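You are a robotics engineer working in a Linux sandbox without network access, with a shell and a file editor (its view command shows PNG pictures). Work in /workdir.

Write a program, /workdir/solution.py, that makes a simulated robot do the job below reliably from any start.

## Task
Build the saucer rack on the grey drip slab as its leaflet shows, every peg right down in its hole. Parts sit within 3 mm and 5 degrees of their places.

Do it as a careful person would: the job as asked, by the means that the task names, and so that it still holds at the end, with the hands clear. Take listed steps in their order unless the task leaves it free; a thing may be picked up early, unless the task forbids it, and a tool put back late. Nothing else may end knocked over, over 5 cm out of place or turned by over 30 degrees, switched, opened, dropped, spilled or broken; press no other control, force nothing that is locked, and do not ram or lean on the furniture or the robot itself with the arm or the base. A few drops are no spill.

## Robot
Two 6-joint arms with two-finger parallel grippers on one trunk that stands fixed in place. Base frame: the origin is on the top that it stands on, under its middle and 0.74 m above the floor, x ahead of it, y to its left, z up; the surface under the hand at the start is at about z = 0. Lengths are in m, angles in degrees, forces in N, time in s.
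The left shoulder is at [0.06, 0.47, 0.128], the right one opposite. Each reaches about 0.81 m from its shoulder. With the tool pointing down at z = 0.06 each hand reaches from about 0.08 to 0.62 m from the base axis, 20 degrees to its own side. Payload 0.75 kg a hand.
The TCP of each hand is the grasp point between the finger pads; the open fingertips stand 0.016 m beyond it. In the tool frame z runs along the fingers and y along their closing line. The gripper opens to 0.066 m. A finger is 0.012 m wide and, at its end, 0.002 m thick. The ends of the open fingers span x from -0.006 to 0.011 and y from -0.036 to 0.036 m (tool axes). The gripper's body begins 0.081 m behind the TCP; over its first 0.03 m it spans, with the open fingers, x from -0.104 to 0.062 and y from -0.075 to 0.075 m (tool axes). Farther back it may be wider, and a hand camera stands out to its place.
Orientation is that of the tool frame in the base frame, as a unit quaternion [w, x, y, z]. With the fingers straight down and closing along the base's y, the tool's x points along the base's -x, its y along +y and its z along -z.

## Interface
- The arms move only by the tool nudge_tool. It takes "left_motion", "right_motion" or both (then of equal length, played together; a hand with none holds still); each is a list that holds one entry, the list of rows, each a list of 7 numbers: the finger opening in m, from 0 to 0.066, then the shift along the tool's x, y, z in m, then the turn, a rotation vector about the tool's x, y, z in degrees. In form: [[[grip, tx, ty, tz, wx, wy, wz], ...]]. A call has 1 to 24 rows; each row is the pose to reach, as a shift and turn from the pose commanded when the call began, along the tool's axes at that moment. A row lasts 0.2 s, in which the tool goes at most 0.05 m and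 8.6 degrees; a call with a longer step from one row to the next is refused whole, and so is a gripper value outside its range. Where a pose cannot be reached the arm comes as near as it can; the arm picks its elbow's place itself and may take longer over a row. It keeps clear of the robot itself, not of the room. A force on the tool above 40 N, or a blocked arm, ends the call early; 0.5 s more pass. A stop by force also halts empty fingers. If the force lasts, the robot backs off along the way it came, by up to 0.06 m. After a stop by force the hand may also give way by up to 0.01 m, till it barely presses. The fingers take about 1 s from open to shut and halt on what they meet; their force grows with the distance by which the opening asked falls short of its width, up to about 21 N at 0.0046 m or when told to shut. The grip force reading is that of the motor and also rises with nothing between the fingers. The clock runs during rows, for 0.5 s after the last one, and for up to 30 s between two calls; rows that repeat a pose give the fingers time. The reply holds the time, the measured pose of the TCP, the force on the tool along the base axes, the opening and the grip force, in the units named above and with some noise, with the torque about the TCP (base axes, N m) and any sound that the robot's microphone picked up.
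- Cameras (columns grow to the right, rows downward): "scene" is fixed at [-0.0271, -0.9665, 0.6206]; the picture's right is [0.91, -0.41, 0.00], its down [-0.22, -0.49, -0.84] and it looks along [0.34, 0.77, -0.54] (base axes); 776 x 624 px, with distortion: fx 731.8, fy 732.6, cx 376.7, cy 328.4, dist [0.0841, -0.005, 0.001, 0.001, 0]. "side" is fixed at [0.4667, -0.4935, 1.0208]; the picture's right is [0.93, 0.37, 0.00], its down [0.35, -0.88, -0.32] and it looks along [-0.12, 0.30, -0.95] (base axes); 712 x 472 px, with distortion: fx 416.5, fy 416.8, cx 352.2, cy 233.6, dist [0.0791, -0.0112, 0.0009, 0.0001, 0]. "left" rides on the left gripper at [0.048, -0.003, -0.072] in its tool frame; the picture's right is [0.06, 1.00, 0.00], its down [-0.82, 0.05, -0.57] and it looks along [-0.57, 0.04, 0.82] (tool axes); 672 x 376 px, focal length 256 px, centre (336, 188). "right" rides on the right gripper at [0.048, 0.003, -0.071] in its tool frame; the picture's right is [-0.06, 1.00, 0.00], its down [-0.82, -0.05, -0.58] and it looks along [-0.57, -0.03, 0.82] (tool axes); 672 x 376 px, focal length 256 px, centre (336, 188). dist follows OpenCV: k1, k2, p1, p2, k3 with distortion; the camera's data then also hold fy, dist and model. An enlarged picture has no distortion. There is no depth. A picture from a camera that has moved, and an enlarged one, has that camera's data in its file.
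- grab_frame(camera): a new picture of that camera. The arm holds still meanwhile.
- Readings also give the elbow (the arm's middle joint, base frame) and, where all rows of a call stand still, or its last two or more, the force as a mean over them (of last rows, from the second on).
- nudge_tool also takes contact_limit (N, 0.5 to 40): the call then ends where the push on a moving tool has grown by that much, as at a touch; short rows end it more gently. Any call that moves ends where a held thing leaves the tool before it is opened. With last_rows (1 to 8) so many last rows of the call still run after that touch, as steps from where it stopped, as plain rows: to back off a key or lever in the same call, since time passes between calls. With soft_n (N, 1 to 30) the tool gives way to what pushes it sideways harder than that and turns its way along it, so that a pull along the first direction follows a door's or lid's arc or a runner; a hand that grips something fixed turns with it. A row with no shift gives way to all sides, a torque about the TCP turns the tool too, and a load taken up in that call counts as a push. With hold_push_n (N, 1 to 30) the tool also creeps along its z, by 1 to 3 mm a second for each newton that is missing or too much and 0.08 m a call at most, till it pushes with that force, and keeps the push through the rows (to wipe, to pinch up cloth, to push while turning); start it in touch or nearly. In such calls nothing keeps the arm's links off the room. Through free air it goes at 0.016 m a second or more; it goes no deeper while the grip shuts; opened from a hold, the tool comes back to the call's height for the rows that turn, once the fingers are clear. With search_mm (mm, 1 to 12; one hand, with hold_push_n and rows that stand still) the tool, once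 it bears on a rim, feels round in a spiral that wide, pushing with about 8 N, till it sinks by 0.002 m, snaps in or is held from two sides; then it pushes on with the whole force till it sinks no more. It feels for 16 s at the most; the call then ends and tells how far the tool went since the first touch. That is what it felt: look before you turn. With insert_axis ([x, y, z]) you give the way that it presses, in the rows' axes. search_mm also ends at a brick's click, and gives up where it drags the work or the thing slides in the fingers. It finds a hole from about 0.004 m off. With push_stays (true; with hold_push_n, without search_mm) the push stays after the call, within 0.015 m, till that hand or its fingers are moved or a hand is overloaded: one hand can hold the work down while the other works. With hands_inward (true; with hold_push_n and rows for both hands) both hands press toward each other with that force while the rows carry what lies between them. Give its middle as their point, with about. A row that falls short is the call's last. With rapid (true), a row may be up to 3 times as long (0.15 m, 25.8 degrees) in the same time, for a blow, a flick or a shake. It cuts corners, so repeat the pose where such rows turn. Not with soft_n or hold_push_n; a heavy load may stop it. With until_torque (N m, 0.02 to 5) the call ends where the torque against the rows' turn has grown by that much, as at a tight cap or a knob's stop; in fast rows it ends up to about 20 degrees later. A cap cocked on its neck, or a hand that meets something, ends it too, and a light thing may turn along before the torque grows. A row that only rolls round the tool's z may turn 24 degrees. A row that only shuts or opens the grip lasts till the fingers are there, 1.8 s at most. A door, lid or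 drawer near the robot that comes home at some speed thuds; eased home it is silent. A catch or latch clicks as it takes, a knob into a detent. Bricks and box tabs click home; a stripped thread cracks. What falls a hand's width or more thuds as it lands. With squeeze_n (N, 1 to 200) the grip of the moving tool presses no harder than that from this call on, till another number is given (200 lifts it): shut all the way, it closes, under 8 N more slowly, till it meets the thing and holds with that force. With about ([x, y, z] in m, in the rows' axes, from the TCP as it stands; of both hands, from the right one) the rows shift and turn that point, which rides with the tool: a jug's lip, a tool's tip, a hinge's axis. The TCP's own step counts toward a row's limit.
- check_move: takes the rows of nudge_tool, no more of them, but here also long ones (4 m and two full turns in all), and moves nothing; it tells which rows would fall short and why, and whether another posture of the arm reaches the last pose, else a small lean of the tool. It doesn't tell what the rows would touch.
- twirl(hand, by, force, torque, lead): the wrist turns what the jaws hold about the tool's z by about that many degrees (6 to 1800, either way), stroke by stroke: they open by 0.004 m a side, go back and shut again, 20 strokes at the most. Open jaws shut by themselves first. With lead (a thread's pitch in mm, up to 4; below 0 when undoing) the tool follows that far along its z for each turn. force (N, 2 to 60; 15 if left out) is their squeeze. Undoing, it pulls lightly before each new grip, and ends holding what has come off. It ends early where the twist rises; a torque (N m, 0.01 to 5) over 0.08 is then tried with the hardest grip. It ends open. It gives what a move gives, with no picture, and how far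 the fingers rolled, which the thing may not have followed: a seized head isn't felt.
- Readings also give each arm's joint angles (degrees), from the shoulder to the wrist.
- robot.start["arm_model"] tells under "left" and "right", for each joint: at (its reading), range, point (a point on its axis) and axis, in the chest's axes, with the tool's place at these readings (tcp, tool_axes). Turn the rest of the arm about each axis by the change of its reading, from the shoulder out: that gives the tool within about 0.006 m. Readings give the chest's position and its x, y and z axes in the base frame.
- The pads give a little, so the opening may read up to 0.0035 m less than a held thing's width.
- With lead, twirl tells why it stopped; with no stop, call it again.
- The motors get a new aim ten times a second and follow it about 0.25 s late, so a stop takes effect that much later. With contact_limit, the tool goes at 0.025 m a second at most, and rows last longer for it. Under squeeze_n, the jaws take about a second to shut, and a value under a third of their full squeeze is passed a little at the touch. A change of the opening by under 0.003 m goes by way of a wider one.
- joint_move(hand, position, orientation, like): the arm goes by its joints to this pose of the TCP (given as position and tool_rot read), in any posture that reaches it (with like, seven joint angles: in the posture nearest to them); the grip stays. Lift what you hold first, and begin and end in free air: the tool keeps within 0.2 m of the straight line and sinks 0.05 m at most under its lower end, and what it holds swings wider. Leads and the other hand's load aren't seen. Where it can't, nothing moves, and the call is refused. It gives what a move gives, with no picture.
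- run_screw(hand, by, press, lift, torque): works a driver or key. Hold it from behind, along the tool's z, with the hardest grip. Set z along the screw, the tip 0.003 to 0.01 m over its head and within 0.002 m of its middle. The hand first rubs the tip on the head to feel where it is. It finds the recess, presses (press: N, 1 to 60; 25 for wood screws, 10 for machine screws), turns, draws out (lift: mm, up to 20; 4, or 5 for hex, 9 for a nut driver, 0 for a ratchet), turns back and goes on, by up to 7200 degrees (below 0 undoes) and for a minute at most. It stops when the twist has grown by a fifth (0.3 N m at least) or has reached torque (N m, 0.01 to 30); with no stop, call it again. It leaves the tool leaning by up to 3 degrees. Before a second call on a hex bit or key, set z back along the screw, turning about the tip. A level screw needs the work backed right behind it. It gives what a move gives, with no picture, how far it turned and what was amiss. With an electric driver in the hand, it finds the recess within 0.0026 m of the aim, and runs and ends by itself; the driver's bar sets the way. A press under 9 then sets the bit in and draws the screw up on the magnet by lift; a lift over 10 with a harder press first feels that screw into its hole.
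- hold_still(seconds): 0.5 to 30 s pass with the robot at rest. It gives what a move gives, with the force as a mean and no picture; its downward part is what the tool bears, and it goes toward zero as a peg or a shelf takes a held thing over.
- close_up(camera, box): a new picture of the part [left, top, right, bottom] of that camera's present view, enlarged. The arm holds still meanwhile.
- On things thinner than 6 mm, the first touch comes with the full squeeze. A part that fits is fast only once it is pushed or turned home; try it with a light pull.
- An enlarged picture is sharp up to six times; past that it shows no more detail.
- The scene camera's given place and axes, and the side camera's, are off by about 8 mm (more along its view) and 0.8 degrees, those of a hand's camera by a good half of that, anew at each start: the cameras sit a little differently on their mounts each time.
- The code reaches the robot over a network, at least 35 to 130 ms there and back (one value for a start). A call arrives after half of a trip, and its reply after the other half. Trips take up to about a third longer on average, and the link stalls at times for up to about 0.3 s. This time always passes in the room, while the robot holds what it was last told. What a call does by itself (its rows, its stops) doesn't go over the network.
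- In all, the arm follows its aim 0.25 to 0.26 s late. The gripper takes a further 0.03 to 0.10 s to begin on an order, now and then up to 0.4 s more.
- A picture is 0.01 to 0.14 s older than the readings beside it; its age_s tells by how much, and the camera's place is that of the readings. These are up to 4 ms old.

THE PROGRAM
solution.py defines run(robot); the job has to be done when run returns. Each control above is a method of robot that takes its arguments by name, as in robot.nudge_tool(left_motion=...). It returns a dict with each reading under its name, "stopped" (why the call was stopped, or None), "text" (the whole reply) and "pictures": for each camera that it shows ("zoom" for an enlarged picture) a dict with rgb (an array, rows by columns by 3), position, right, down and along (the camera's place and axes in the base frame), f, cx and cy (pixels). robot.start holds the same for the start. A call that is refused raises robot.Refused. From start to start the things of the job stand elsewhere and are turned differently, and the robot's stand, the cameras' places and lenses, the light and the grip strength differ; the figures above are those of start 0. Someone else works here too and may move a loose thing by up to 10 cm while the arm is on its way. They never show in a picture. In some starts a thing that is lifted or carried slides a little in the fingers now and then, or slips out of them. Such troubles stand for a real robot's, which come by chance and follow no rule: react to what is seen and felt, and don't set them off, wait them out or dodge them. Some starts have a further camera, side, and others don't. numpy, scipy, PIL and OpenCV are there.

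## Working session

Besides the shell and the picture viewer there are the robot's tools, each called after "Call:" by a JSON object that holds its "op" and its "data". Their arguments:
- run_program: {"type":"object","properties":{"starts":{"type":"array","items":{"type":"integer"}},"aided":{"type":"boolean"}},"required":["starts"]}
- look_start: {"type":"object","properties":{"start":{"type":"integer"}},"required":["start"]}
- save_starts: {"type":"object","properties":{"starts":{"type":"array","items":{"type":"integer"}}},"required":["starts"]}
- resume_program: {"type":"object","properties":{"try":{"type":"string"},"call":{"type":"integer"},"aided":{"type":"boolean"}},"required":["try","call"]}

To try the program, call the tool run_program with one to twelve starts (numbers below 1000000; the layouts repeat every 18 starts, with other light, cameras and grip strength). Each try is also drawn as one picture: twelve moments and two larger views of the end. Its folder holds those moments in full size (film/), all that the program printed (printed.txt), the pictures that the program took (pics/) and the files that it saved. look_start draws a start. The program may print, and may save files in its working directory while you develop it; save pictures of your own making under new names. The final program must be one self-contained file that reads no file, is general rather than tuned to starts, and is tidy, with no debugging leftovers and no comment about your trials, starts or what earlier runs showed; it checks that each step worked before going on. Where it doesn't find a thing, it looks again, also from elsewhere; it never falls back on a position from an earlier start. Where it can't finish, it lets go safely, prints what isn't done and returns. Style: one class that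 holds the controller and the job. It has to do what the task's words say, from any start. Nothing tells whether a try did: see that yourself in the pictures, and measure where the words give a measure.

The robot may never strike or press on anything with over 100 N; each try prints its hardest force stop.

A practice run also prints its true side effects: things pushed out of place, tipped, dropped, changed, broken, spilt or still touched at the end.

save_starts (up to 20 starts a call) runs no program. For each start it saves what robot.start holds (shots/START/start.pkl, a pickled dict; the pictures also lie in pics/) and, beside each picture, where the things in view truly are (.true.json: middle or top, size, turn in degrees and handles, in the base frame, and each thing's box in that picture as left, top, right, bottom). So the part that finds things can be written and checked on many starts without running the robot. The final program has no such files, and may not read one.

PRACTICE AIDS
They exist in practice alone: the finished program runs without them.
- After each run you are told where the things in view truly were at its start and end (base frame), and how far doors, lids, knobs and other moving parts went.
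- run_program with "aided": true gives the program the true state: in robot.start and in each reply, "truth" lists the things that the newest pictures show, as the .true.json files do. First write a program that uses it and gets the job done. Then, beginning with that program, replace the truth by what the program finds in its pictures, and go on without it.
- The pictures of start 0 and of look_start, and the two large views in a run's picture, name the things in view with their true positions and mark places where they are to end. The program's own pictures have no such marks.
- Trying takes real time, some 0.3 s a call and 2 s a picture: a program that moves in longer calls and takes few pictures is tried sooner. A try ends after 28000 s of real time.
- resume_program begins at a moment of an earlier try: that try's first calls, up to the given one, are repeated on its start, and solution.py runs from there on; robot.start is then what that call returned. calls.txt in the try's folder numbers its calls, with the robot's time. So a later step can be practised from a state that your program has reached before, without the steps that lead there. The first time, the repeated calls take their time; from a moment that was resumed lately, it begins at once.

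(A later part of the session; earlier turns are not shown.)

View /workdir/pics/ov_side.png

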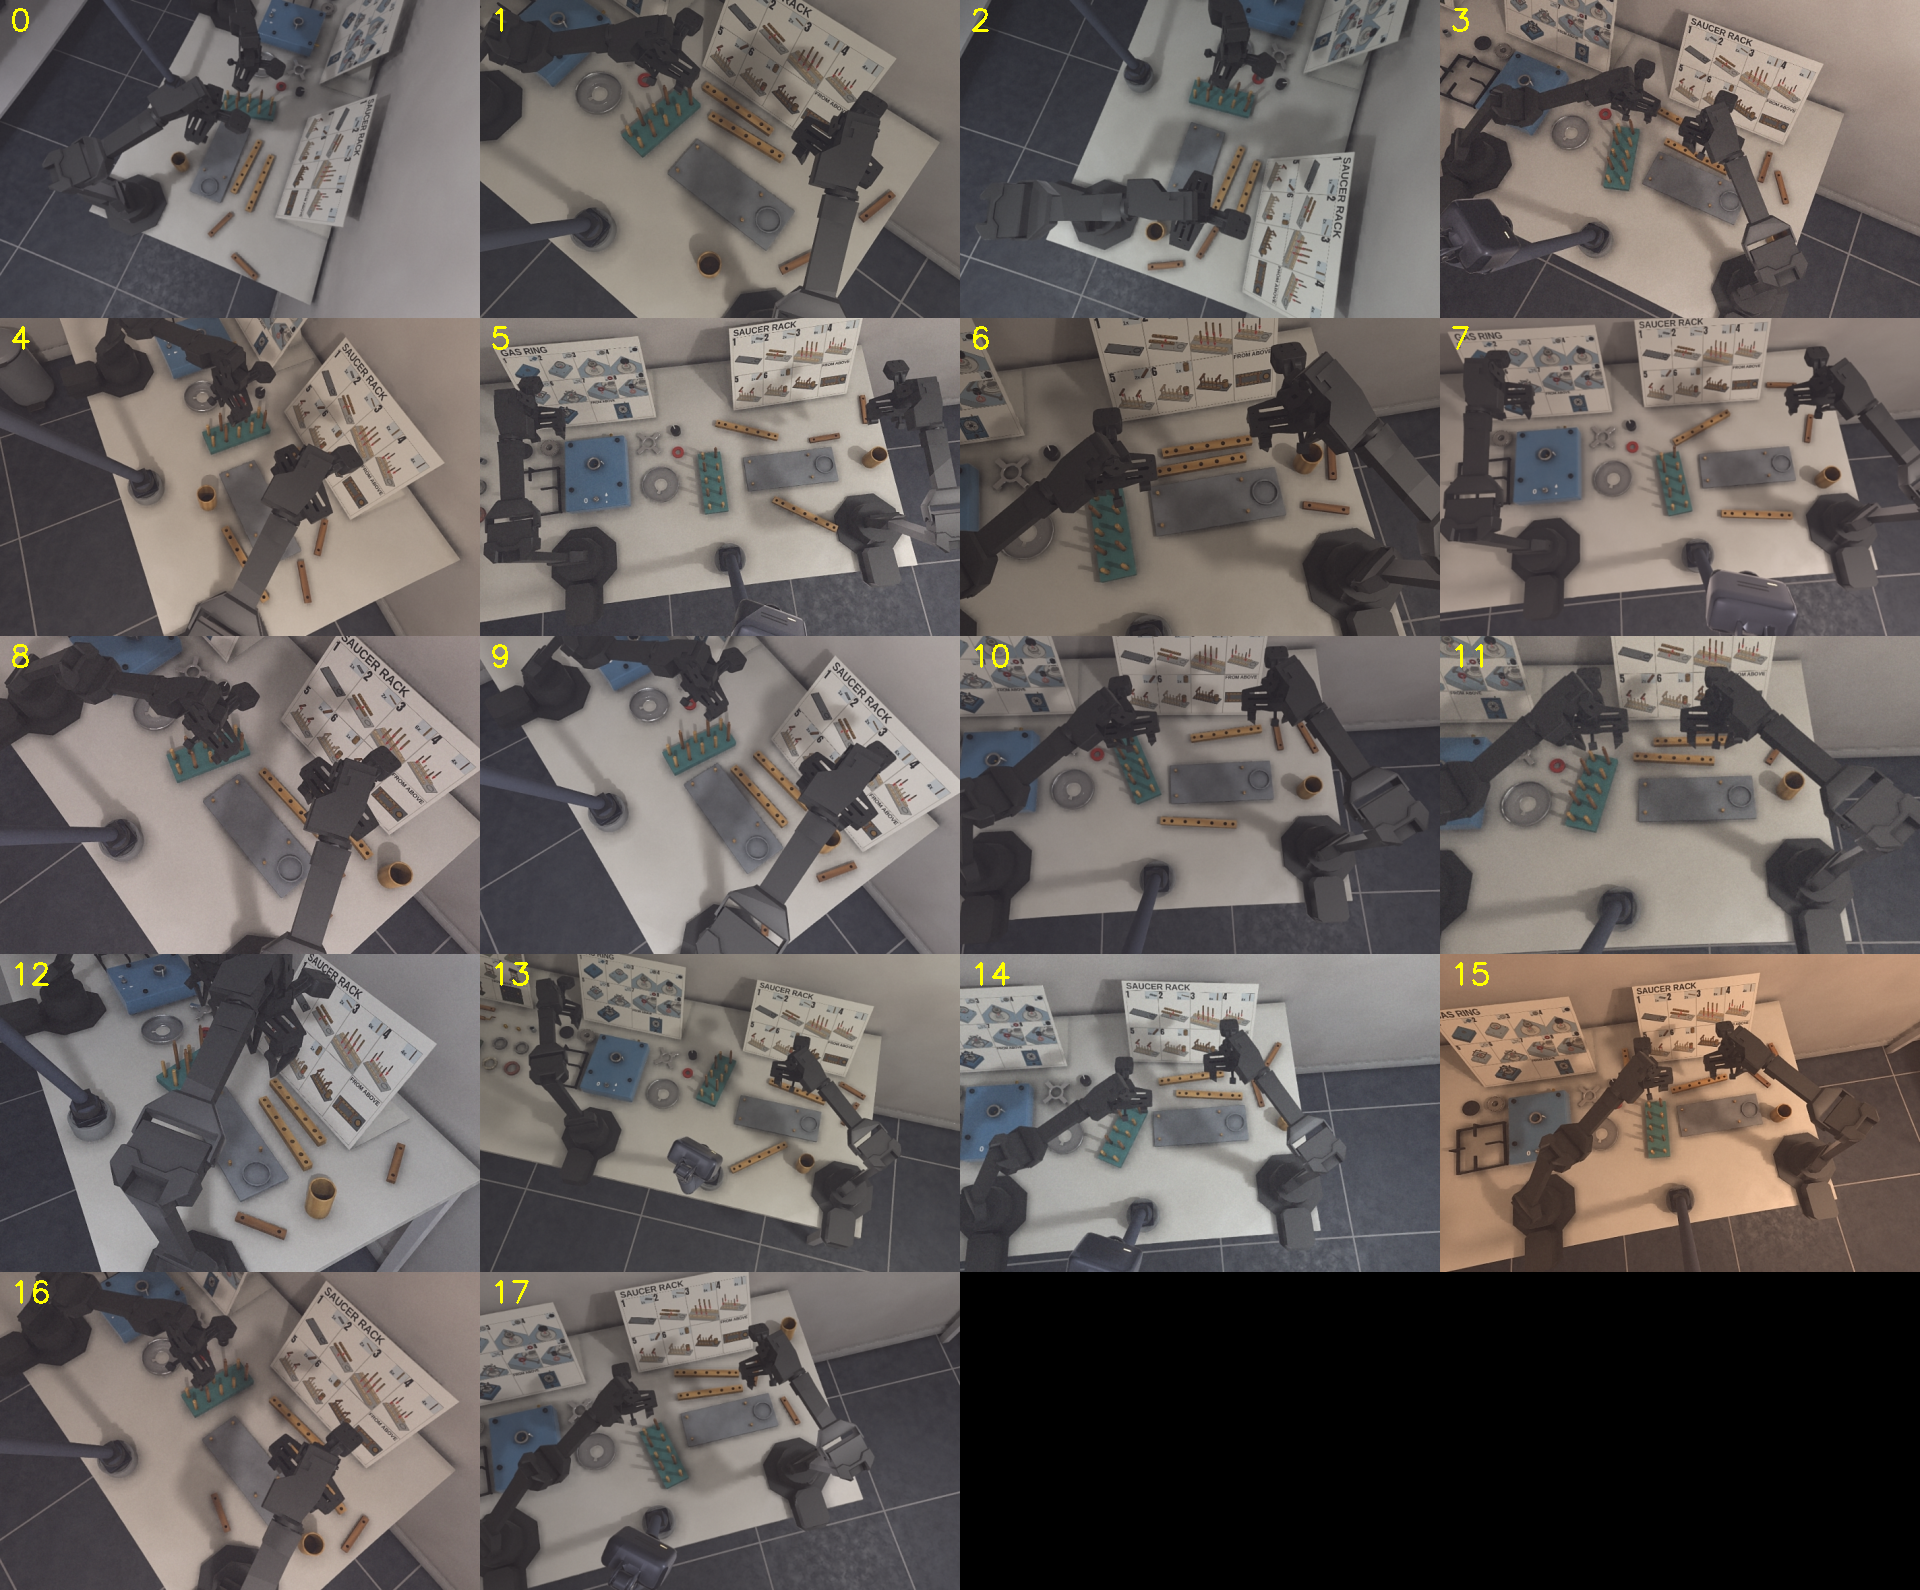

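View /workdir/pics/ov_right.png

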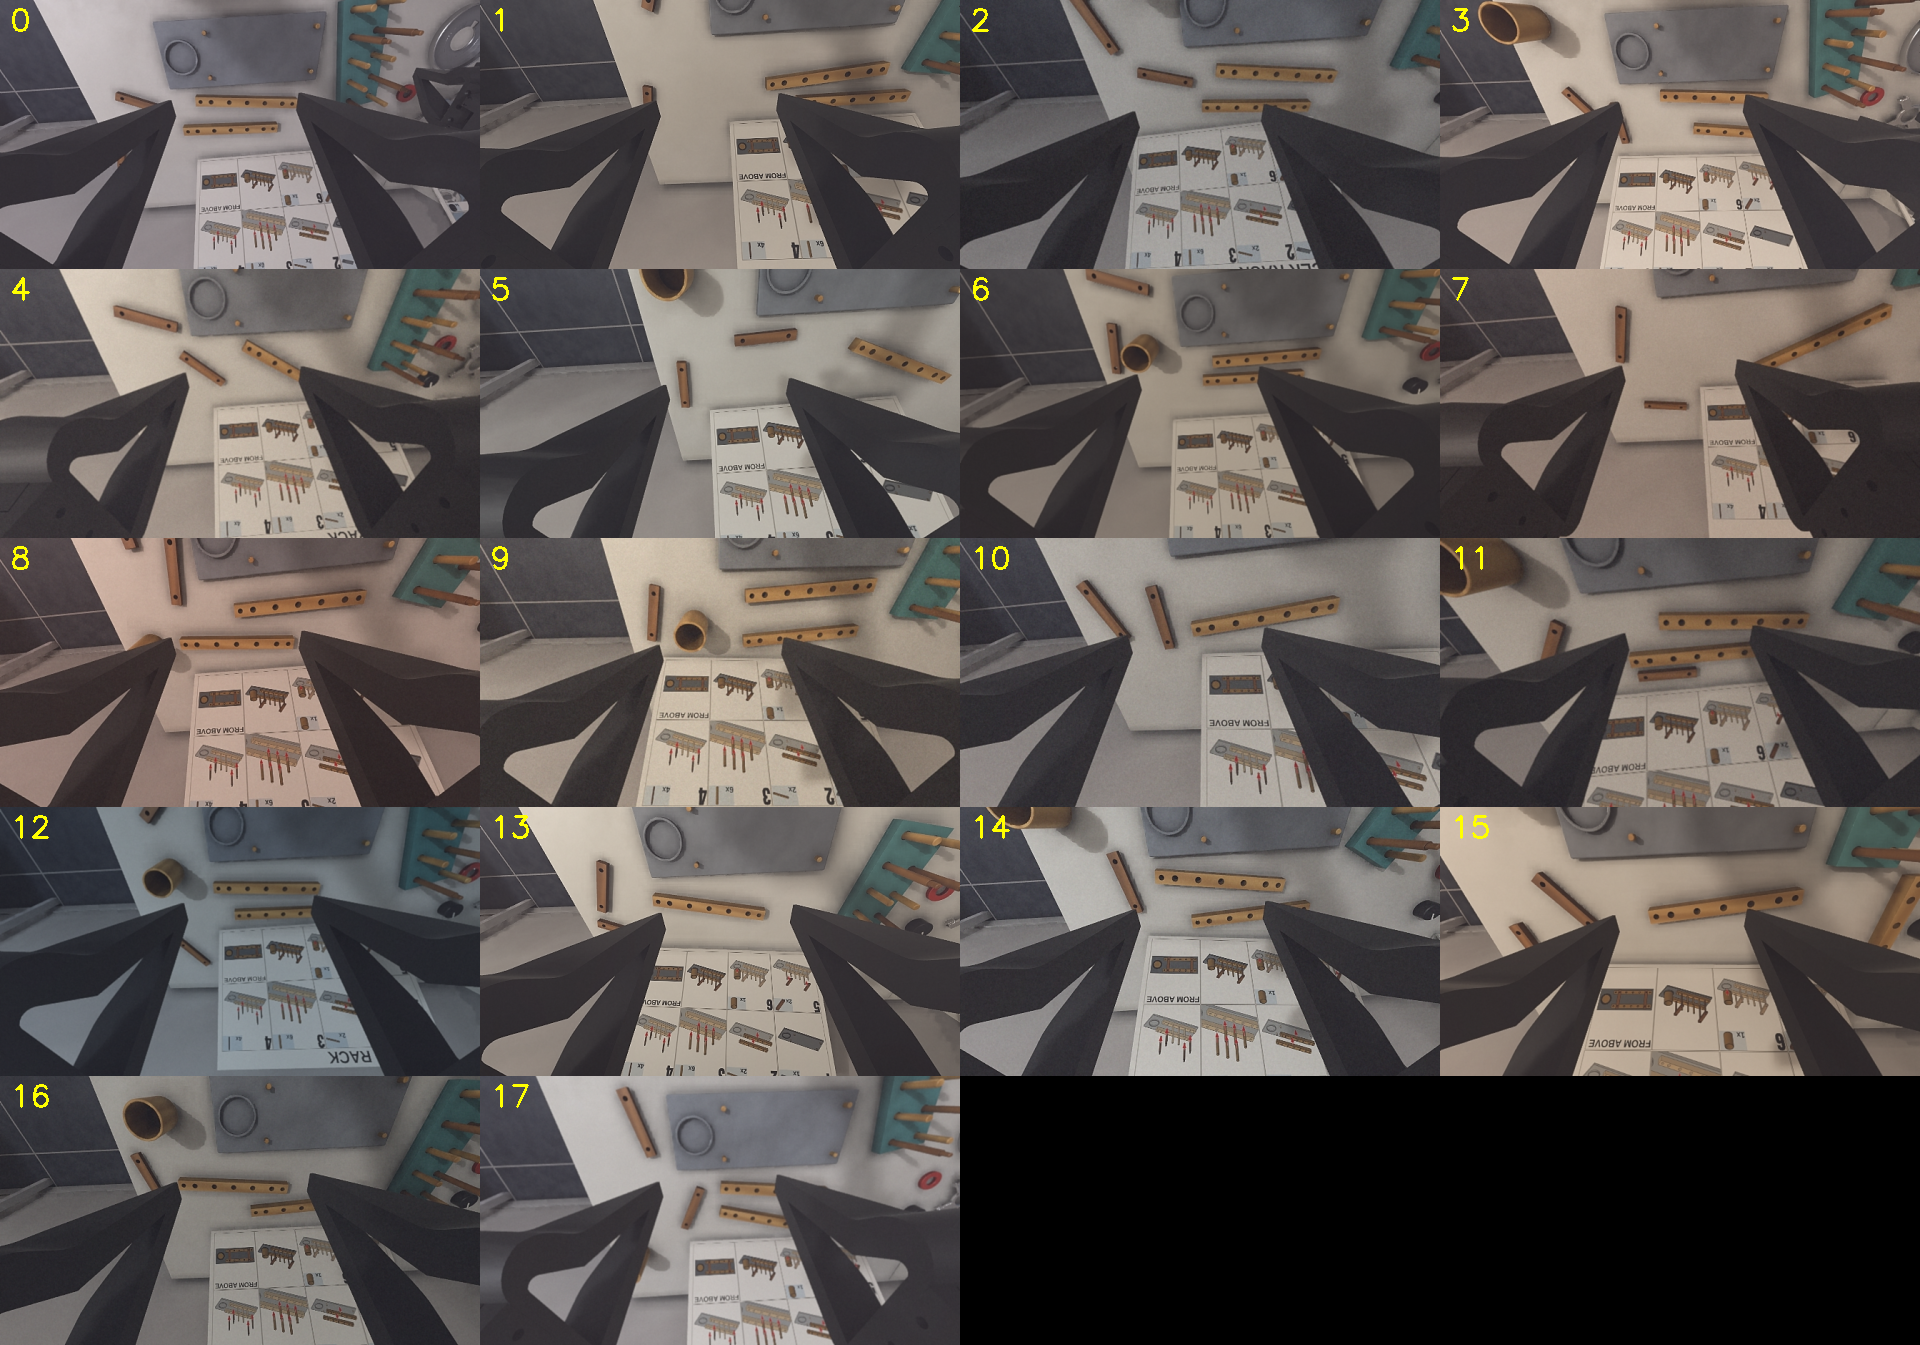

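```bash
cd /workdir
cat > solution.py <<'EOF'
import numpy as np, pickle, time
from scipy.spatial.transform import Rotation as Ro
np.set_printoptions(precision=4, suppress=True, linewidth=200)
def q2R(q): return Ro.from_quat([q[1],q[2],q[3],q[0]]).as_matrix()
def down(yaw, pitch=0, roll=0):
    return Ro.from_euler('z',yaw,degrees=True).as_matrix() @ np.diag([-1.,1,-1]) @ Ro.from_euler('yx',[pitch,roll],degrees=True).as_matrix()
LOG=[]
class A:
    def __init__(s,robot,h):
        s.r=robot; s.h=h; st=robot.start
        s.p=np.array(st[h+'_position']); s.R=q2R(st[h+'_tool_rot']); s.g=0.066
    def go(s,p,R=None,g=None,step=0.03,hold=1,show=True,**kw):
        if R is None: R=s.R
        if g is not None: s.g=g
        d=s.R.T@(np.array(p)-s.p); w=Ro.from_matrix(s.R.T@R).as_rotvec(degrees=True)
        n=int(max(1,np.ceil(np.linalg.norm(d)/step),np.ceil(np.linalg.norm(w)/8)))
        rows=[[s.g,*(d*k/n),*(w*k/n)] for k in range(1,n+1)]
        rows+= [rows[-1]]*hold
        t=time.time()
        r=s.r.nudge_tool(**{s.h+'_motion':[[[float(x) for x in row] for row in rows]]},**kw)
        s.p=np.array(p,float); s.R=R
        s.rep(r,show,time.time()-t)
        return r
    def rep(s,r,show=True,dt=0):
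        h=s.h
        pm=np.array(r[h+'_position']); Rm=q2R(r[h+'_tool_rot'])
        LOG.append(dict(h=h,cp=s.p.copy(),cR=s.R.copy(),r={k:v for k,v in r.items() if k!='pictures'}))
        if show: print(h[0],r['time_s'],'cmd',s.p,'err mm',(pm-s.p)*1000,'rot',Ro.from_matrix(Rm@s.R.T).as_rotvec(degrees=True).round(2),'F',r[h+'_wrist_force'],r['stopped'],list(r.get('pictures',{})),round(dt,2))
    def pic(s):
        t=time.time()
        r=s.r.grab_frame(camera=s.h)
        LOG.append(dict(h=s.h,cp=s.p.copy(),cR=s.R.copy(),r=r,pic=True))
        print('pic',round(time.time()-t,2))
        return r
def run(robot):
    L=A(robot,'left'); R=A(robot,'right')
    r=L.go(L.p+[0,0,0.06]); print(r['text'])
    L.go([0.3,0.35,0.28])
    R.go([0.28,-0.2,0.25],down(0))
    r=R.pic(); print(r['text']); print(list(r))
    R.rep(robot.hold_still(seconds=1))
    for ax in range(3):
        for sg in (1,-1,-1,1):
            for k in range(4):
                d=np.zeros(3); d[ax]=sg*0.002
                R.go(R.p+d)
    R.go([0.28,-0.2,0.25],down(0),g=0.03,hold=4); R.pic()
    R.go([0.28,-0.2,0.25],down(0),g=0.0,hold=4); R.pic()
    R.go([0.25,-0.2,0.17],down(0),g=0.066,hold=4); R.pic()
    R.go([0.25,-0.2,0.17],down(0,20),hold=2); R.pic()
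    R.go([0.25,-0.2,0.17],down(0,-20),hold=2); R.pic()
    R.go([0.28,-0.2,0.17],down(90),hold=2); R.pic()
    R.go([0.28,-0.2,0.17],down(0),hold=2)
    R.go([0.28,-0.2,0.17],down(-90),hold=2); R.pic()
    pickle.dump(LOG,open('log.pkl','wb'))
EOF
```

```text
(no output)
```

Call:
{"op": "run_program", "data": {"starts": [0]}}

```text
start 0: the program ran to its end; ended at 73 s after 68 calls; force stops 0; side effects: none; picture: runs/003_start0/film.png
truly, at the start (base frame, m): peg rail middle [0.382, -0.193, 0.009], turned 85.0 degrees; peg rail middle [0.45, -0.235, 0.009], turned 88.0 degrees; tall peg middle [0.34, 0.071, 0.062], turned 102.0 degrees; tall peg middle [0.392, 0.037, 0.062], turned 102.0 degrees; short peg middle [0.21, 0.044, 0.041], turned 102.0 degrees; short peg middle [0.305, 0.019, 0.041], turned 102.0 degrees; short peg middle [0.219, 0.001, 0.041], turned 102.0 degrees; short peg middle [0.296, 0.062, 0.041], turned 102.0 degrees; short peg middle [0.349, 0.028, 0.041], turned 102.0 degrees; short peg middle [0.383, 0.08, 0.041], turned 102.0 degrees; tall peg middle [0.253, 0.053, 0.062], turned 102.0 degrees; tall peg middle [0.262, 0.01, 0.062], turned 102.0 degrees; handle bar middle [0.372, -0.426, 0.006], turned 66.0 degrees; handle bar middle [0.498, -0.522, 0.006], turned -20.0 degrees; teaspoon holder middle [0.153, -0.276, 0.04], turned -16.0 degrees; peg holder middle [0.301, 0.04, 0.011], turned -78.0 degrees
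truly, at the end (base frame, m): peg rail middle [0.382, -0.193, 0.009], turned 85.0 degrees; peg rail middle [0.45, -0.235, 0.009], turned 88.0 degrees; tall peg middle [0.34, 0.071, 0.062], turned 102.0 degrees; tall peg middle [0.392, 0.037, 0.062], turned 102.0 degrees; short peg middle [0.21, 0.044, 0.041], turned 102.0 degrees; short peg middle [0.305, 0.019, 0.041], turned 102.0 degrees; short peg middle [0.219, 0.001, 0.041], turned 102.0 degrees; short peg middle [0.296, 0.062, 0.041], turned 102.0 degrees; short peg middle [0.349, 0.028, 0.041], turned 102.0 degrees; short peg middle [0.383, 0.08, 0.041], turned 102.0 degrees; tall peg middle [0.253, 0.053, 0.062], turned 102.0 degrees; tall peg middle [0.262, 0.01, 0.062], turned 102.0 degrees; handle bar middle [0.372, -0.426, 0.006], turned 66.0 degrees; handle bar middle [0.498, -0.522, 0.006], turned -20.0 degrees; teaspoon holder middle [0.153, -0.276, 0.04], turned -16.0 degrees; drip slab middle [0.281, -0.2, 0.013], turned -90.0 degrees
] err mm [-0.6 -2.3 -1.3] rot [-0.23  0.11  0.  ] F [-2.2, -3.9, -2.9] None [] 1.42
r 41.5 cmd [ 0.28  -0.2    0.258] err mm [-0.6 -2.4 -1.5] rot [-0.23  0.11  0.  ] F [-2.2, -4.2, -3.0] None [] 0.59
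r 42.5 cmd [ 0.28  -0.2    0.256] err mm [ 0.1 -1.7  0.7] rot [-0.11 -0.11  0.  ] F [-0.8, -0.6, -0.2] None [] 0.56
r 43.4 cmd [ 0.28  -0.2    0.254] err mm [ 0.9 -0.5  2.8] rot [ 0.23 -0.34  0.  ] F [0.3, -0.3, 0.7] None [] 0.59
r 44.4 cmd [ 0.28  -0.2    0.252] err mm [1.4 0.2 3.3] rot [ 0.23 -0.46  0.  ] F [1.0, 0.8, 2.2] None [] 0.59
r 45.3 cmd [ 0.28 -0.2   0.25] err mm [1.3 0.1 3.8] rot [ 0.23 -0.46  0.  ] F [0.8, 0.4, 1.6] None [] 0.65
r 46.2 cmd [ 0.28  -0.2    0.248] err mm [1.  0.  2.8] rot [ 0.23 -0.34  0.  ] F [1.0, 0.8, 1.5] None [] 1.4
r 47.2 cmd [ 0.28  -0.2    0.246] err mm [ 1.2 -0.1  3.3] rot [ 0.11 -0.34  0.  ] F [1.4, 2.1, 1.4] None [] 0.79
r 48.1 cmd [ 0.28  -0.2    0.244] err mm [1.2 0.6 3.6] rot [ 0.23 -0.34  0.  ] F [1.3, -0.4, 2.2] None [] 0.62
r 49.0 cmd [ 0.28  -0.2    0.242] err mm [1.7 0.5 3.7] rot [ 0.23 -0.34  0.  ] F [0.2, 0.4, 1.1] None [] 0.67
r 50.0 cmd [ 0.28  -0.2    0.244] err mm [1.2 0.  1.6] rot [ 0.11 -0.23  0.  ] F [-0.4, -0.9, 0.5] None [] 0.62
r 50.9 cmd [ 0.28  -0.2    0.246] err mm [ 0.  -1.  -0.3] rot [-0.23  0.    0.11] F [-1.5, -2.5, -2.7] None [] 0.59
r 51.9 cmd [ 0.28  -0.2    0.248] err mm [-0.5 -1.5 -2.1] rot [-0.46  0.23  0.11] F [-2.9, -2.0, -2.5] None [] 1.41
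r 52.8 cmd [ 0.28 -0.2   0.25] err mm [-0.4 -1.5 -1.4] rot [-0.46  0.23  0.11] F [-3.1, -3.0, -3.6] None [] 0.63
r 54.8 cmd [ 0.28 -0.2   0.25] err mm [ 0.  -1.1 -1.6] rot [-0.23  0.    0.11] F [-0.8, -1.7, -2.0] None [] 1.17
pic 0.84
r 56.8 cmd [ 0.28 -0.2   0.25] err mm [-0.2 -0.9 -1.4] rot [-0.23  0.11  0.11] F [0.0, -1.6, -0.3] None [] 1.19
pic 1.2
r 58.8 cmd [ 0.25 -0.2   0.17] err mm [ 2.3  2.1 -1. ] rot [-0.34  0.   -0.11] F [3.2, 3.2, 1.3] None [] 1.6
pic 0.79
r 60.4 cmd [ 0.25 -0.2   0.17] err mm [-2.  -0.1 -0.7] rot [-0.25 -0.19 -0.07] F [-1.8, -2.8, -1.0] None [] 1.02
pic 0.77
r 62.5 cmd [ 0.25 -0.2   0.17] err mm [ 1.4  0.5 -1.1] rot [-0.07  0.19 -0.25] F [2.3, 3.1, 1.1] None [] 1.18
pic 1.21
r 65.9 cmd [ 0.28 -0.2   0.17] err mm [-2.3 -0.7 -1.8] rot [-0.16  0.    0.  ] F [-3.0, -1.7, -0.6] None [] 2.97
pic 1.0
r 69.3 cmd [ 0.28 -0.2   0.17] err mm [-1.  -0.3 -0.9] rot [-0.11  0.11  0.69] F [0.2, -0.8, -0.8] None [] 3.12
r 72.6 cmd [ 0.28 -0.2   0.17] err mm [-0.4 -0.2 -0.8] rot [-0.08 -0.08  0.16] F [0.5, 1.1, 0.4] None [] 4.17
pic 1.35
```

```bash
cd /workdir; head -75 runs/003_start0/printed.txt; ls runs/003_start0 runs/003_start0/pics; python3 - <<'EOF'
import cv2,glob,numpy as np
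f=sorted(glob.glob('/workdir/runs/003_start0/pics/0*_right.png'))[1:]
ims=[cv2.imread(x) for x in f]
cv2.imwrite('/workdir/pics/t.png',np.vstack([np.hstack(ims[i:i+2]) for i in range(0,8,2)]))
EOF
```

```text
l 1.2 cmd [0.2868 0.0173 0.2679] err mm [-1.9  2.3 -9.3] rot [-0.23  0.   -0.34] F [-1.2, 1.8, -1.0] None [] 0.84
time_s: 1.2
left_position: [0.2849, 0.0196, 0.2586]
left_tool_rot: [-0.005, 0.007, 1.0, 0.009]
left_wrist_force: [-1.2, 1.8, -1.0]
left_ft_torque: [-0.01, -0.06, -0.1]
left_finger_gap: 0.066
left_finger_force: 0.0
left_joint angles: [63.4, 44.2, 0.0, 14.3, 0.1, 122.7, 62.6]
left_elbow: [0.1729, 0.2451, 0.3022]
left hand out of reach, approached as far as the arm can: row 3 (row 3: joint 5 at its end (1 is at the shoulder); short by 0.012 m and 0.0 degrees)
right_position: [0.2737, -0.2258, 0.3251]
right_tool_rot: [-0.005, -0.001, 1.0, -0.009]
right_wrist_force: [-0.1, -0.4, 0.1]
right_ft_torque: [0.03, 0.0, -0.01]
right_finger_gap: 0.066
right_finger_force: 0.1
right_joint angles: [48.9, -3.0, 0.0, 74.8, -0.2, 109.4, 48.7]
right_elbow: [0.0891, -0.4368, 0.4308]
left joints allow a turn about the tool's z of: [230.0, -110.0]
chest position: [0.0, 0.0001, 0.128]
chest axes: [[1.0, 0.0, 0.0], [0.0, 1.0, 0.0], [0.0, 0.0, 1.0]]
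l 4.5 cmd [0.3  0.35 0.28] err mm [  0.3   0.  -14. ] rot [-0.92  0.35  0.01] F [2.7, -2.5, 1.3] None [] 2.5
r 5.8 cmd [ 0.28 -0.2   0.25] err mm [ 1.9 -1.4  4.9] rot [ 0.34 -0.34  0.11] F [1.8, -0.2, 2.5] None [] 0.88
pic 1.23
taken
['stopped', 'text', 'taken', 'pictures']
r 7.4 cmd [ 0.28 -0.2   0.25] err mm [ 1.8 -1.4  4.6] rot [ 0.34 -0.34  0.11] F [0.4, 0.0, 1.5] None [] 0
r 8.4 cmd [ 0.282 -0.2    0.25 ] err mm [ 0.3 -1.   3.5] rot [ 0.34 -0.34  0.11] F [-0.5, -0.5, 1.7] None [] 0.61
r 9.3 cmd [ 0.284 -0.2    0.25 ] err mm [-1.  -0.2  1.3] rot [ 0.   -0.11  0.11] F [-1.4, -0.8, -1.5] None [] 0.76
r 10.3 cmd [ 0.286 -0.2    0.25 ] err mm [-2.8  0.1  0.1] rot [-0.11  0.    0.11] F [-2.0, -2.8, -0.9] None [] 0.78
r 11.2 cmd [ 0.288 -0.2    0.25 ] err mm [-2.6  0.2 -0.8] rot [-0.34  0.11  0.11] F [-3.3, -2.5, -3.3] None [] 0.61
r 12.2 cmd [ 0.286 -0.2    0.25 ] err mm [-0.5  0.2 -0.7] rot [-0.34  0.11  0.11] F [-0.7, -0.5, -1.0] None [] 1.32
r 13.1 cmd [ 0.284 -0.2    0.25 ] err mm [ 1.5  0.1 -0.7] rot [-0.23  0.11  0.11] F [1.0, 1.4, 0.2] None [] 0.59
r 14.1 cmd [ 0.282 -0.2    0.25 ] err mm [ 2.7  0.6 -1.8] rot [-0.34  0.11  0.11] F [3.7, 1.9, 2.5] None [] 0.66
r 15.0 cmd [ 0.28 -0.2   0.25] err mm [ 3.   1.6 -2.1] rot [-0.34  0.23  0.  ] F [2.7, 3.0, 1.3] None [] 0.58
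r 15.9 cmd [ 0.278 -0.2    0.25 ] err mm [ 3.   1.6 -2.2] rot [-0.34  0.23  0.  ] F [4.7, 3.4, 1.6] None [] 0.61
r 16.9 cmd [ 0.276 -0.2    0.25 ] err mm [ 3.1  1.8 -1.9] rot [-0.34  0.23  0.  ] F [2.5, 3.0, 2.5] None [] 0.6
r 17.9 cmd [ 0.274 -0.2    0.25 ] err mm [ 2.9  1.6 -2.2] rot [-0.34  0.23  0.  ] F [2.9, 2.6, 1.9] None [] 1.43
r 18.8 cmd [ 0.272 -0.2    0.25 ] err mm [ 2.8  1.7 -2.3] rot [-0.34  0.23  0.11] F [2.6, 2.9, 1.9] None [] 0.6
r 19.8 cmd [ 0.274 -0.2    0.25 ] err mm [ 0.7  1.7 -2.4] rot [-0.34  0.23  0.11] F [2.5, 2.9, 0.9] None [] 0.59
r 20.8 cmd [ 0.276 -0.2    0.25 ] err mm [-1.1  2.  -2.4] rot [-0.34  0.23  0.11] F [0.4, 1.2, 1.9] None [] 0.61
r 21.7 cmd [ 0.278 -0.2    0.25 ] err mm [-1.6  0.4 -2.1] rot [-0.46  0.23  0.  ] F [-1.1, -0.4, -1.8] None [] 0.61
r 22.6 cmd [ 0.28 -0.2   0.25] err mm [-2.4 -0.4 -1.9] rot [-0.46  0.23  0.  ] F [-2.8, -3.3, -2.3] None [] 0.61
r 23.6 cmd [ 0.28  -0.198  0.25 ] err mm [-2.1 -1.6 -2. ] rot [-0.46  0.23  0.  ] F [-2.7, -3.4, -1.3] None [] 1.31
r 24.6 cmd [ 0.28  -0.196  0.25 ] err mm [-1.  -2.5 -1.8] rot [-0.46  0.23  0.  ] F [-2.8, -3.6, -2.2] None [] 0.65
r 25.5 cmd [ 0.28  -0.194  0.25 ] err mm [ 0.  -3.1 -1.1] rot [-0.34  0.11  0.  ] F [-2.6, -3.4, -1.9] None [] 0.6
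r 26.4 cmd [ 0.28  -0.192  0.25 ] err mm [-0.3 -3.2 -1.2] rot [-0.34  0.11  0.  ] F [-2.3, -4.1, -3.0] None [] 0.6
r 27.4 cmd [ 0.28  -0.194  0.25 ] err mm [-0.3 -1.1 -1.2] rot [-0.34  0.11  0.  ] F [-0.5, -0.4, -0.7] None [] 0.6
r 28.3 cmd [ 0.28  -0.196  0.25 ] err mm [-0.3  0.9 -1.2] rot [-0.34  0.11  0.  ] F [1.3, 1.4, 1.3] None [] 0.59
r 29.3 cmd [ 0.28  -0.198  0.25 ] err mm [-0.4  2.8 -1.3] rot [-0.34  0.11  0.  ] F [1.3, 2.9, 1.8] None [] 1.3
r 30.3 cmd [ 0.28 -0.2   0.25] err mm [-0.5  2.9 -2.4] rot [-0.34  0.23  0.  ] F [1.6, 3.5, 1.7] None [] 0.62
r 31.2 cmd [ 0.28  -0.202  0.25 ] err mm [ 0.2  4.  -2.3] rot [-0.34  0.23  0.  ] F [2.8, 4.0, 2.7] None [] 0.68
r 32.1 cmd [ 0.28  -0.204  0.25 ] err mm [-0.1  3.9 -2.1] rot [-0.34  0.23  0.  ] F [2.8, 3.6, 1.9] None [] 0.59
r 33.1 cmd [ 0.28  -0.206  0.25 ] err mm [-0.1  3.8 -2.1] rot [-0.34  0.23  0.  ] F [3.6, 3.6, 3.0] None [] 0.6
r 34.0 cmd [ 0.28  -0.208  0.25 ] err mm [-0.3  4.1 -1.9] rot [-0.34  0.23  0.11] F [2.2, 4.2, 2.1] None [] 0.6
r 35.0 cmd [ 0.28  -0.206  0.25 ] err mm [-0.3  2.  -1.9] rot [-0.34  0.23  0.11] F [1.2, 2.4, 0.8] None [] 1.29
r 35.9 cmd [ 0.28  -0.204  0.25 ] err mm [-0.3  0.  -1.9] rot [-0.34  0.23  0.11] F [0.2, 0.6, -1.1] None [] 0.59
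r 36.8 cmd [ 0.28  -0.202  0.25 ] err mm [-0.2 -1.8 -1.8] rot [-0.34  0.23  0.11] F [-0.8, -1.4, -1.5] None [] 0.75
r 37.8 cmd [ 0.28 -0.2   0.25] err mm [-1.  -3.2 -1.5] rot [-0.34  0.23  0.  ] F [-2.5, -3.1, -1.9] None [] 0.57
r 38.7 cmd [ 0.28  -0.2    0.252] err mm [-0.5 -2.7 -1.6] rot [-0.23  0.11  0.  ] F [-1.8, -4.0, -3.0] None [] 0.58
r 39.6 cmd [ 0.28  -0.2    0.254] err mm [-0.8 -2.6 -1.8] rot [-0.23  0.11  0.  ] F [-2.4, -3.7, -2.0] None [] 0.6
r 40.6 cmd [ 0.28  -0.2    0.256] err mm [-0.6 -2.3 -1.3] rot [-0.23  0.11  0.  ] F [-2.2, -3.9, -2.9] None [] 1.42
r 41.5 cmd [ 0.28  -0.2    0.258] err mm [-0.6 -2.4 -1.5] rot [-0.23  0.11  0.  ] F [-2.2, -4.2, -3.0] None [] 0.59
r 42.5 cmd [ 0.28  -0.2    0.256] err mm [ 0.1 -1.7  0.7] rot [-0.11 -0.11  0.  ] F [-0.8, -0.6, -0.2] None [] 0.56
r 43.4 cmd [ 0.28  -0.2    0.254] err mm [ 0.9 -0.5  2.8] rot [ 0.23 -0.34  0.  ] F [0.3, -0.3, 0.7] None [] 0.59
r 44.4 cmd [ 0.28  -0.2    0.252] err mm [1.4 0.2 3.3] rot [ 0.23 -0.46  0.  ] F [1.0, 0.8, 2.2] None [] 0.59
r 45.3 cmd [ 0.28 -0.2   0.25] err mm [1.3 0.1 3.8] rot [ 0.23 -0.46  0.  ] F [0.8, 0.4, 1.6] None [] 0.65
r 46.2 cmd [ 0.28  -0.2    0.248] err mm [1.  0.  2.8] rot [ 0.23 -0.34  0.  ] F [1.0, 0.8, 1.5] None [] 1.4
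r 47.2 cmd [ 0.28  -0.2    0.246] err mm [ 1.2 -0.1  3.3] rot [ 0.11 -0.34  0.  ] F [1.4, 2.1, 1.4] None [] 0.79
r 48.1 cmd [ 0.28  -0.2    0.244] err mm [1.2 0.6 3.6] rot [ 0.23 -0.34  0.  ] F [1.3, -0.4, 2.2] None [] 0.62
r 49.0 cmd [ 0.28  -0.2    0.242] err mm [1.7 0.5 3.7] rot [ 0.23 -0.34  0.  ] F [0.2, 0.4, 1.1] None [] 0.67
r 50.0 cmd [ 0.28  -0.2    0.244] err mm [1.2 0.  1.6] rot [ 0.11 -0.23  0.  ] F [-0.4, -0.9, 0.5] None [] 0.62
r 50.9 cmd [ 0.28  -0.2    0.246] err mm [ 0.  -1.  -0.3] rot [-0.23  0.    0.11] F [-1.5, -2.5, -2.7] None [] 0.59
r 51.9 cmd [ 0.28  -0.2    0.248] err mm [-0.5 -1.5 -2.1] rot [-0.46  0.23  0.11] F [-2.9, -2.0, -2.5] None [] 1.41
runs/003_start0:
calls.txt
film
film.png
log.pkl
pics
printed.txt
solution.py

runs/003_start0/pics:
000_left.json
000_left.png
000_right.json
000_right.png
000_scene.json
000_scene.png
000_side.json
000_side.png
005_right.json
005_right.png
064_right.json
064_right.png
067_right.json
067_right.png
069_right.json
069_right.png
071_right.json
071_right.png
074_right.json
074_right.png
076_right.json
076_right.png
080_right.json
080_right.png
```

View /workdir/pics/t.png

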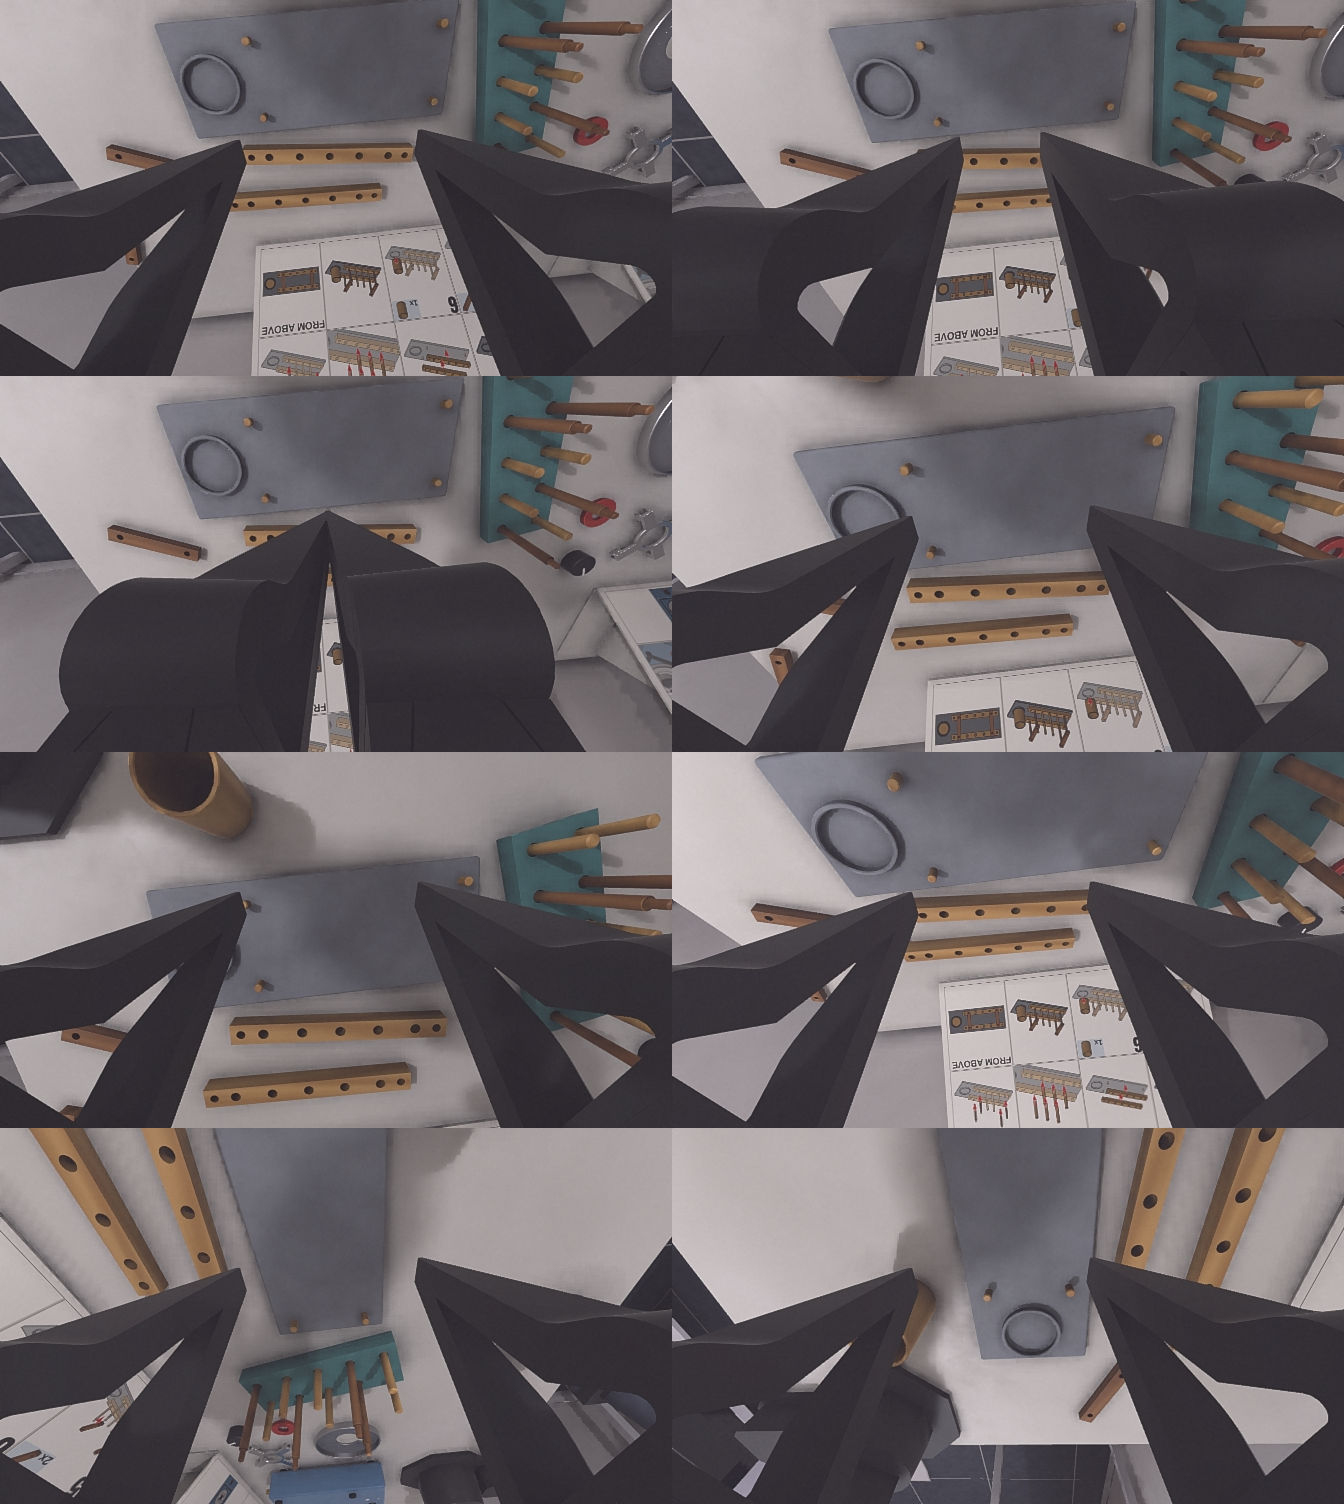

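```bash
cd /workdir; python3 - <<'EOF'
s=open('solution.py').read()
s=s[:s.index('def run(robot)')]
s=s.replace("        print('pic',round(time.time()-t,2))\n","")
s=s.replace("""    def pic(s):
        t=time.time()
        r=s.r.grab_frame(camera=s.h)
""","""    def pic(s,box=None,cam=None):
        t=time.time()
        r=s.r.grab_frame(camera=cam or s.h) if box is None else s.r.close_up(camera=cam or s.h,box=[int(b) for b in box])
""")
open('exp_base.py','w').write(s)
open('solution.py','w').write(s+'''
def proj(pic,P):
    d=np.array(P)-pic['position']
    return np.array([pic['cx']+pic['f']*(d@pic['right'])/(d@pic['along']),pic['cy']+pic['f']*(d@pic['down'])/(d@pic['along'])])
def run(robot):
    L=A(robot,'left'); R=A(robot,'right')
    LOG.append(dict(start=robot.start))
    L.go([0.3,0.05,0.24])
    L.go([0.36,0.35,0.24])
    sc=robot.start['pictures']['scene']
    # finger shape
    for yaw in (-24,66,21):
        R.go([0.33,-0.42,0.16],down(yaw),g=0.02,hold=4,show=False)
        c=proj(sc,R.p+[0,0,0.06])
        R.pic([c[0]-130,c[1]-105,c[0]+130,c[1]+105],'scene')
    R.go([0.33,-0.42,0.22],down(0),g=0.066,show=False)
    # part geometry
    for p,Rm,boxes in (([0.26,-0.2,0.2],down(0,30),[(130,100,340,260),(300,100,560,260)]),
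                       ([0.39,-0.2,0.12],down(0,25),[(100,60,340,200),(300,60,560,200),(230,80,440,200)]),
                       ([0.372,-0.43,0.10],down(-24,25),[(180,40,480,210)]),
                       ([0.30,0.04,0.20],down(90,25),[(100,20,560,280)]),
                       ([0.17,-0.27,0.2],down(45,20),[(220,40,450,200)])):
        R.go([p[0],p[1],0.22],Rm,show=False)
        R.go(p,Rm); R.pic()
        for b in boxes: R.pic(b)
        R.go([p[0],p[1],0.22],Rm,show=False)
    rng=np.random.default_rng(0)
    for k in range(40):
        p=[rng.uniform(0.22,0.36),rng.uniform(-0.3,-0.08),rng.uniform(0.17,0.26)]
        yaw=[0,90,-90,45,-45][k//8]+rng.uniform(-15,15)
        Rm=down(yaw,rng.uniform(-5,20),rng.uniform(-5,5))
        if k%8==0: R.go(R.p,down((yaw+[0,0,90,-90,45][k//8])/2),show=False)
        R.go(p,Rm,show=False); R.pic()
    R.go([0.28,-0.2,0.17],down(0,10))
    for ax in range(3):
        for sg in (1,-1,-1,1):
            for k in range(2):
                d=np.zeros(3); d[ax]=sg*0.005
                R.go(R.p+d,show=False); R.pic()
    for sg in (1,-1,-1,1):
        for k in range(2):
            R.go(R.p,Ro.from_euler('z',sg*1.0,degrees=True).as_matrix()@R.R,show=False); R.pic()
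    pickle.dump(LOG,open('log.pkl','wb'))
''')
EOF
```

```text
(no output)
```

Call:
{"op": "run_program", "data": {"starts": [0]}}

```text
start 0: the program ran to its end; ended at 155 s after 187 calls; force stops 0; side effects: none; picture: runs/004_start0/film.png
truly, at the start (base frame, m): peg rail middle [0.382, -0.193, 0.009], turned 85.0 degrees; peg rail middle [0.45, -0.235, 0.009], turned 88.0 degrees; tall peg middle [0.34, 0.071, 0.062], turned 102.0 degrees; tall peg middle [0.392, 0.037, 0.062], turned 102.0 degrees; short peg middle [0.21, 0.044, 0.041], turned 102.0 degrees; short peg middle [0.305, 0.019, 0.041], turned 102.0 degrees; short peg middle [0.219, 0.001, 0.041], turned 102.0 degrees; short peg middle [0.296, 0.062, 0.041], turned 102.0 degrees; short peg middle [0.349, 0.028, 0.041], turned 102.0 degrees; short peg middle [0.383, 0.08, 0.041], turned 102.0 degrees; tall peg middle [0.253, 0.053, 0.062], turned 102.0 degrees; tall peg middle [0.262, 0.01, 0.062], turned 102.0 degrees; handle bar middle [0.372, -0.426, 0.006], turned 66.0 degrees; handle bar middle [0.498, -0.522, 0.006], turned -20.0 degrees; teaspoon holder middle [0.153, -0.276, 0.04], turned -16.0 degrees; peg holder middle [0.301, 0.04, 0.011], turned -78.0 degrees
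truly, at the end (base frame, m): peg rail middle [0.382, -0.193, 0.009], turned 85.0 degrees; peg rail middle [0.45, -0.235, 0.009], turned 88.0 degrees; tall peg middle [0.34, 0.071, 0.062], turned 102.0 degrees; tall peg middle [0.392, 0.037, 0.062], turned 102.0 degrees; short peg middle [0.21, 0.044, 0.041], turned 102.0 degrees; short peg middle [0.305, 0.019, 0.041], turned 102.0 degrees; short peg middle [0.219, 0.001, 0.041], turned 102.0 degrees; short peg middle [0.296, 0.062, 0.041], turned 102.0 degrees; short peg middle [0.349, 0.028, 0.041], turned 102.0 degrees; short peg middle [0.383, 0.08, 0.041], turned 102.0 degrees; tall peg middle [0.253, 0.053, 0.062], turned 102.0 degrees; tall peg middle [0.262, 0.01, 0.062], turned 102.0 degrees; handle bar middle [0.372, -0.426, 0.006], turned 66.0 degrees; handle bar middle [0.498, -0.522, 0.006], turned -20.0 degrees; teaspoon holder middle [0.153, -0.276, 0.04], turned -16.0 degrees; drip slab middle [0.281, -0.2, 0.013], turned -90.0 degrees
l 1.2 cmd [0.3  0.05 0.24] err mm [ 0.7 -1.6 -6.5] rot [0.35 0.45 0.23] F [3.8, -7.8, 2.1] None [] 1.7
l 4.1 cmd [0.36 0.35 0.24] err mm [ 0.9 -1.3 -3.8] rot [-0.8   0.81  0.01] F [3.6, -2.4, 1.3] None [] 3.87
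r 18.3 cmd [ 0.26 -0.2   0.2 ] err mm [ 1.2 -1.1  2.7] rot [ 0.6  -0.45 -0.4 ] F [1.6, 0.3, 1.8] None [] 1.13
r 22.7 cmd [ 0.39 -0.2   0.12] err mm [1.1 3.1 4.4] rot [ 0.42 -0.4  -0.21] F [0.7, 1.1, 1.4] None [] 1.97
r 28.5 cmd [ 0.372 -0.43   0.1  ] err mm [1.9 2.7 2.3] rot [ 0.54 -0.43 -0.38] F [0.7, 0.0, 1.3] None [] 3.16
r 33.8 cmd [0.3  0.04 0.2 ] err mm [  30.9 -180.4   -4.2] rot [ -0.04  -0.09 -44.15] F [3.9, 4.6, 1.7] None [] 1.89
r 39.0 cmd [ 0.17 -0.27  0.2 ] err mm [-148.9   -4.7   -1.6] rot [  1.05  -1.07 -44.51] F [0.0, 0.8, 2.4] None [] 1.93
r 122.4 cmd [ 0.28 -0.2   0.17] err mm [ -20.6 -128.6  -30.3] rot [ -1.7    6.9  -22.08] F [-0.5, 0.5, 1.2] None [] 0.88
```

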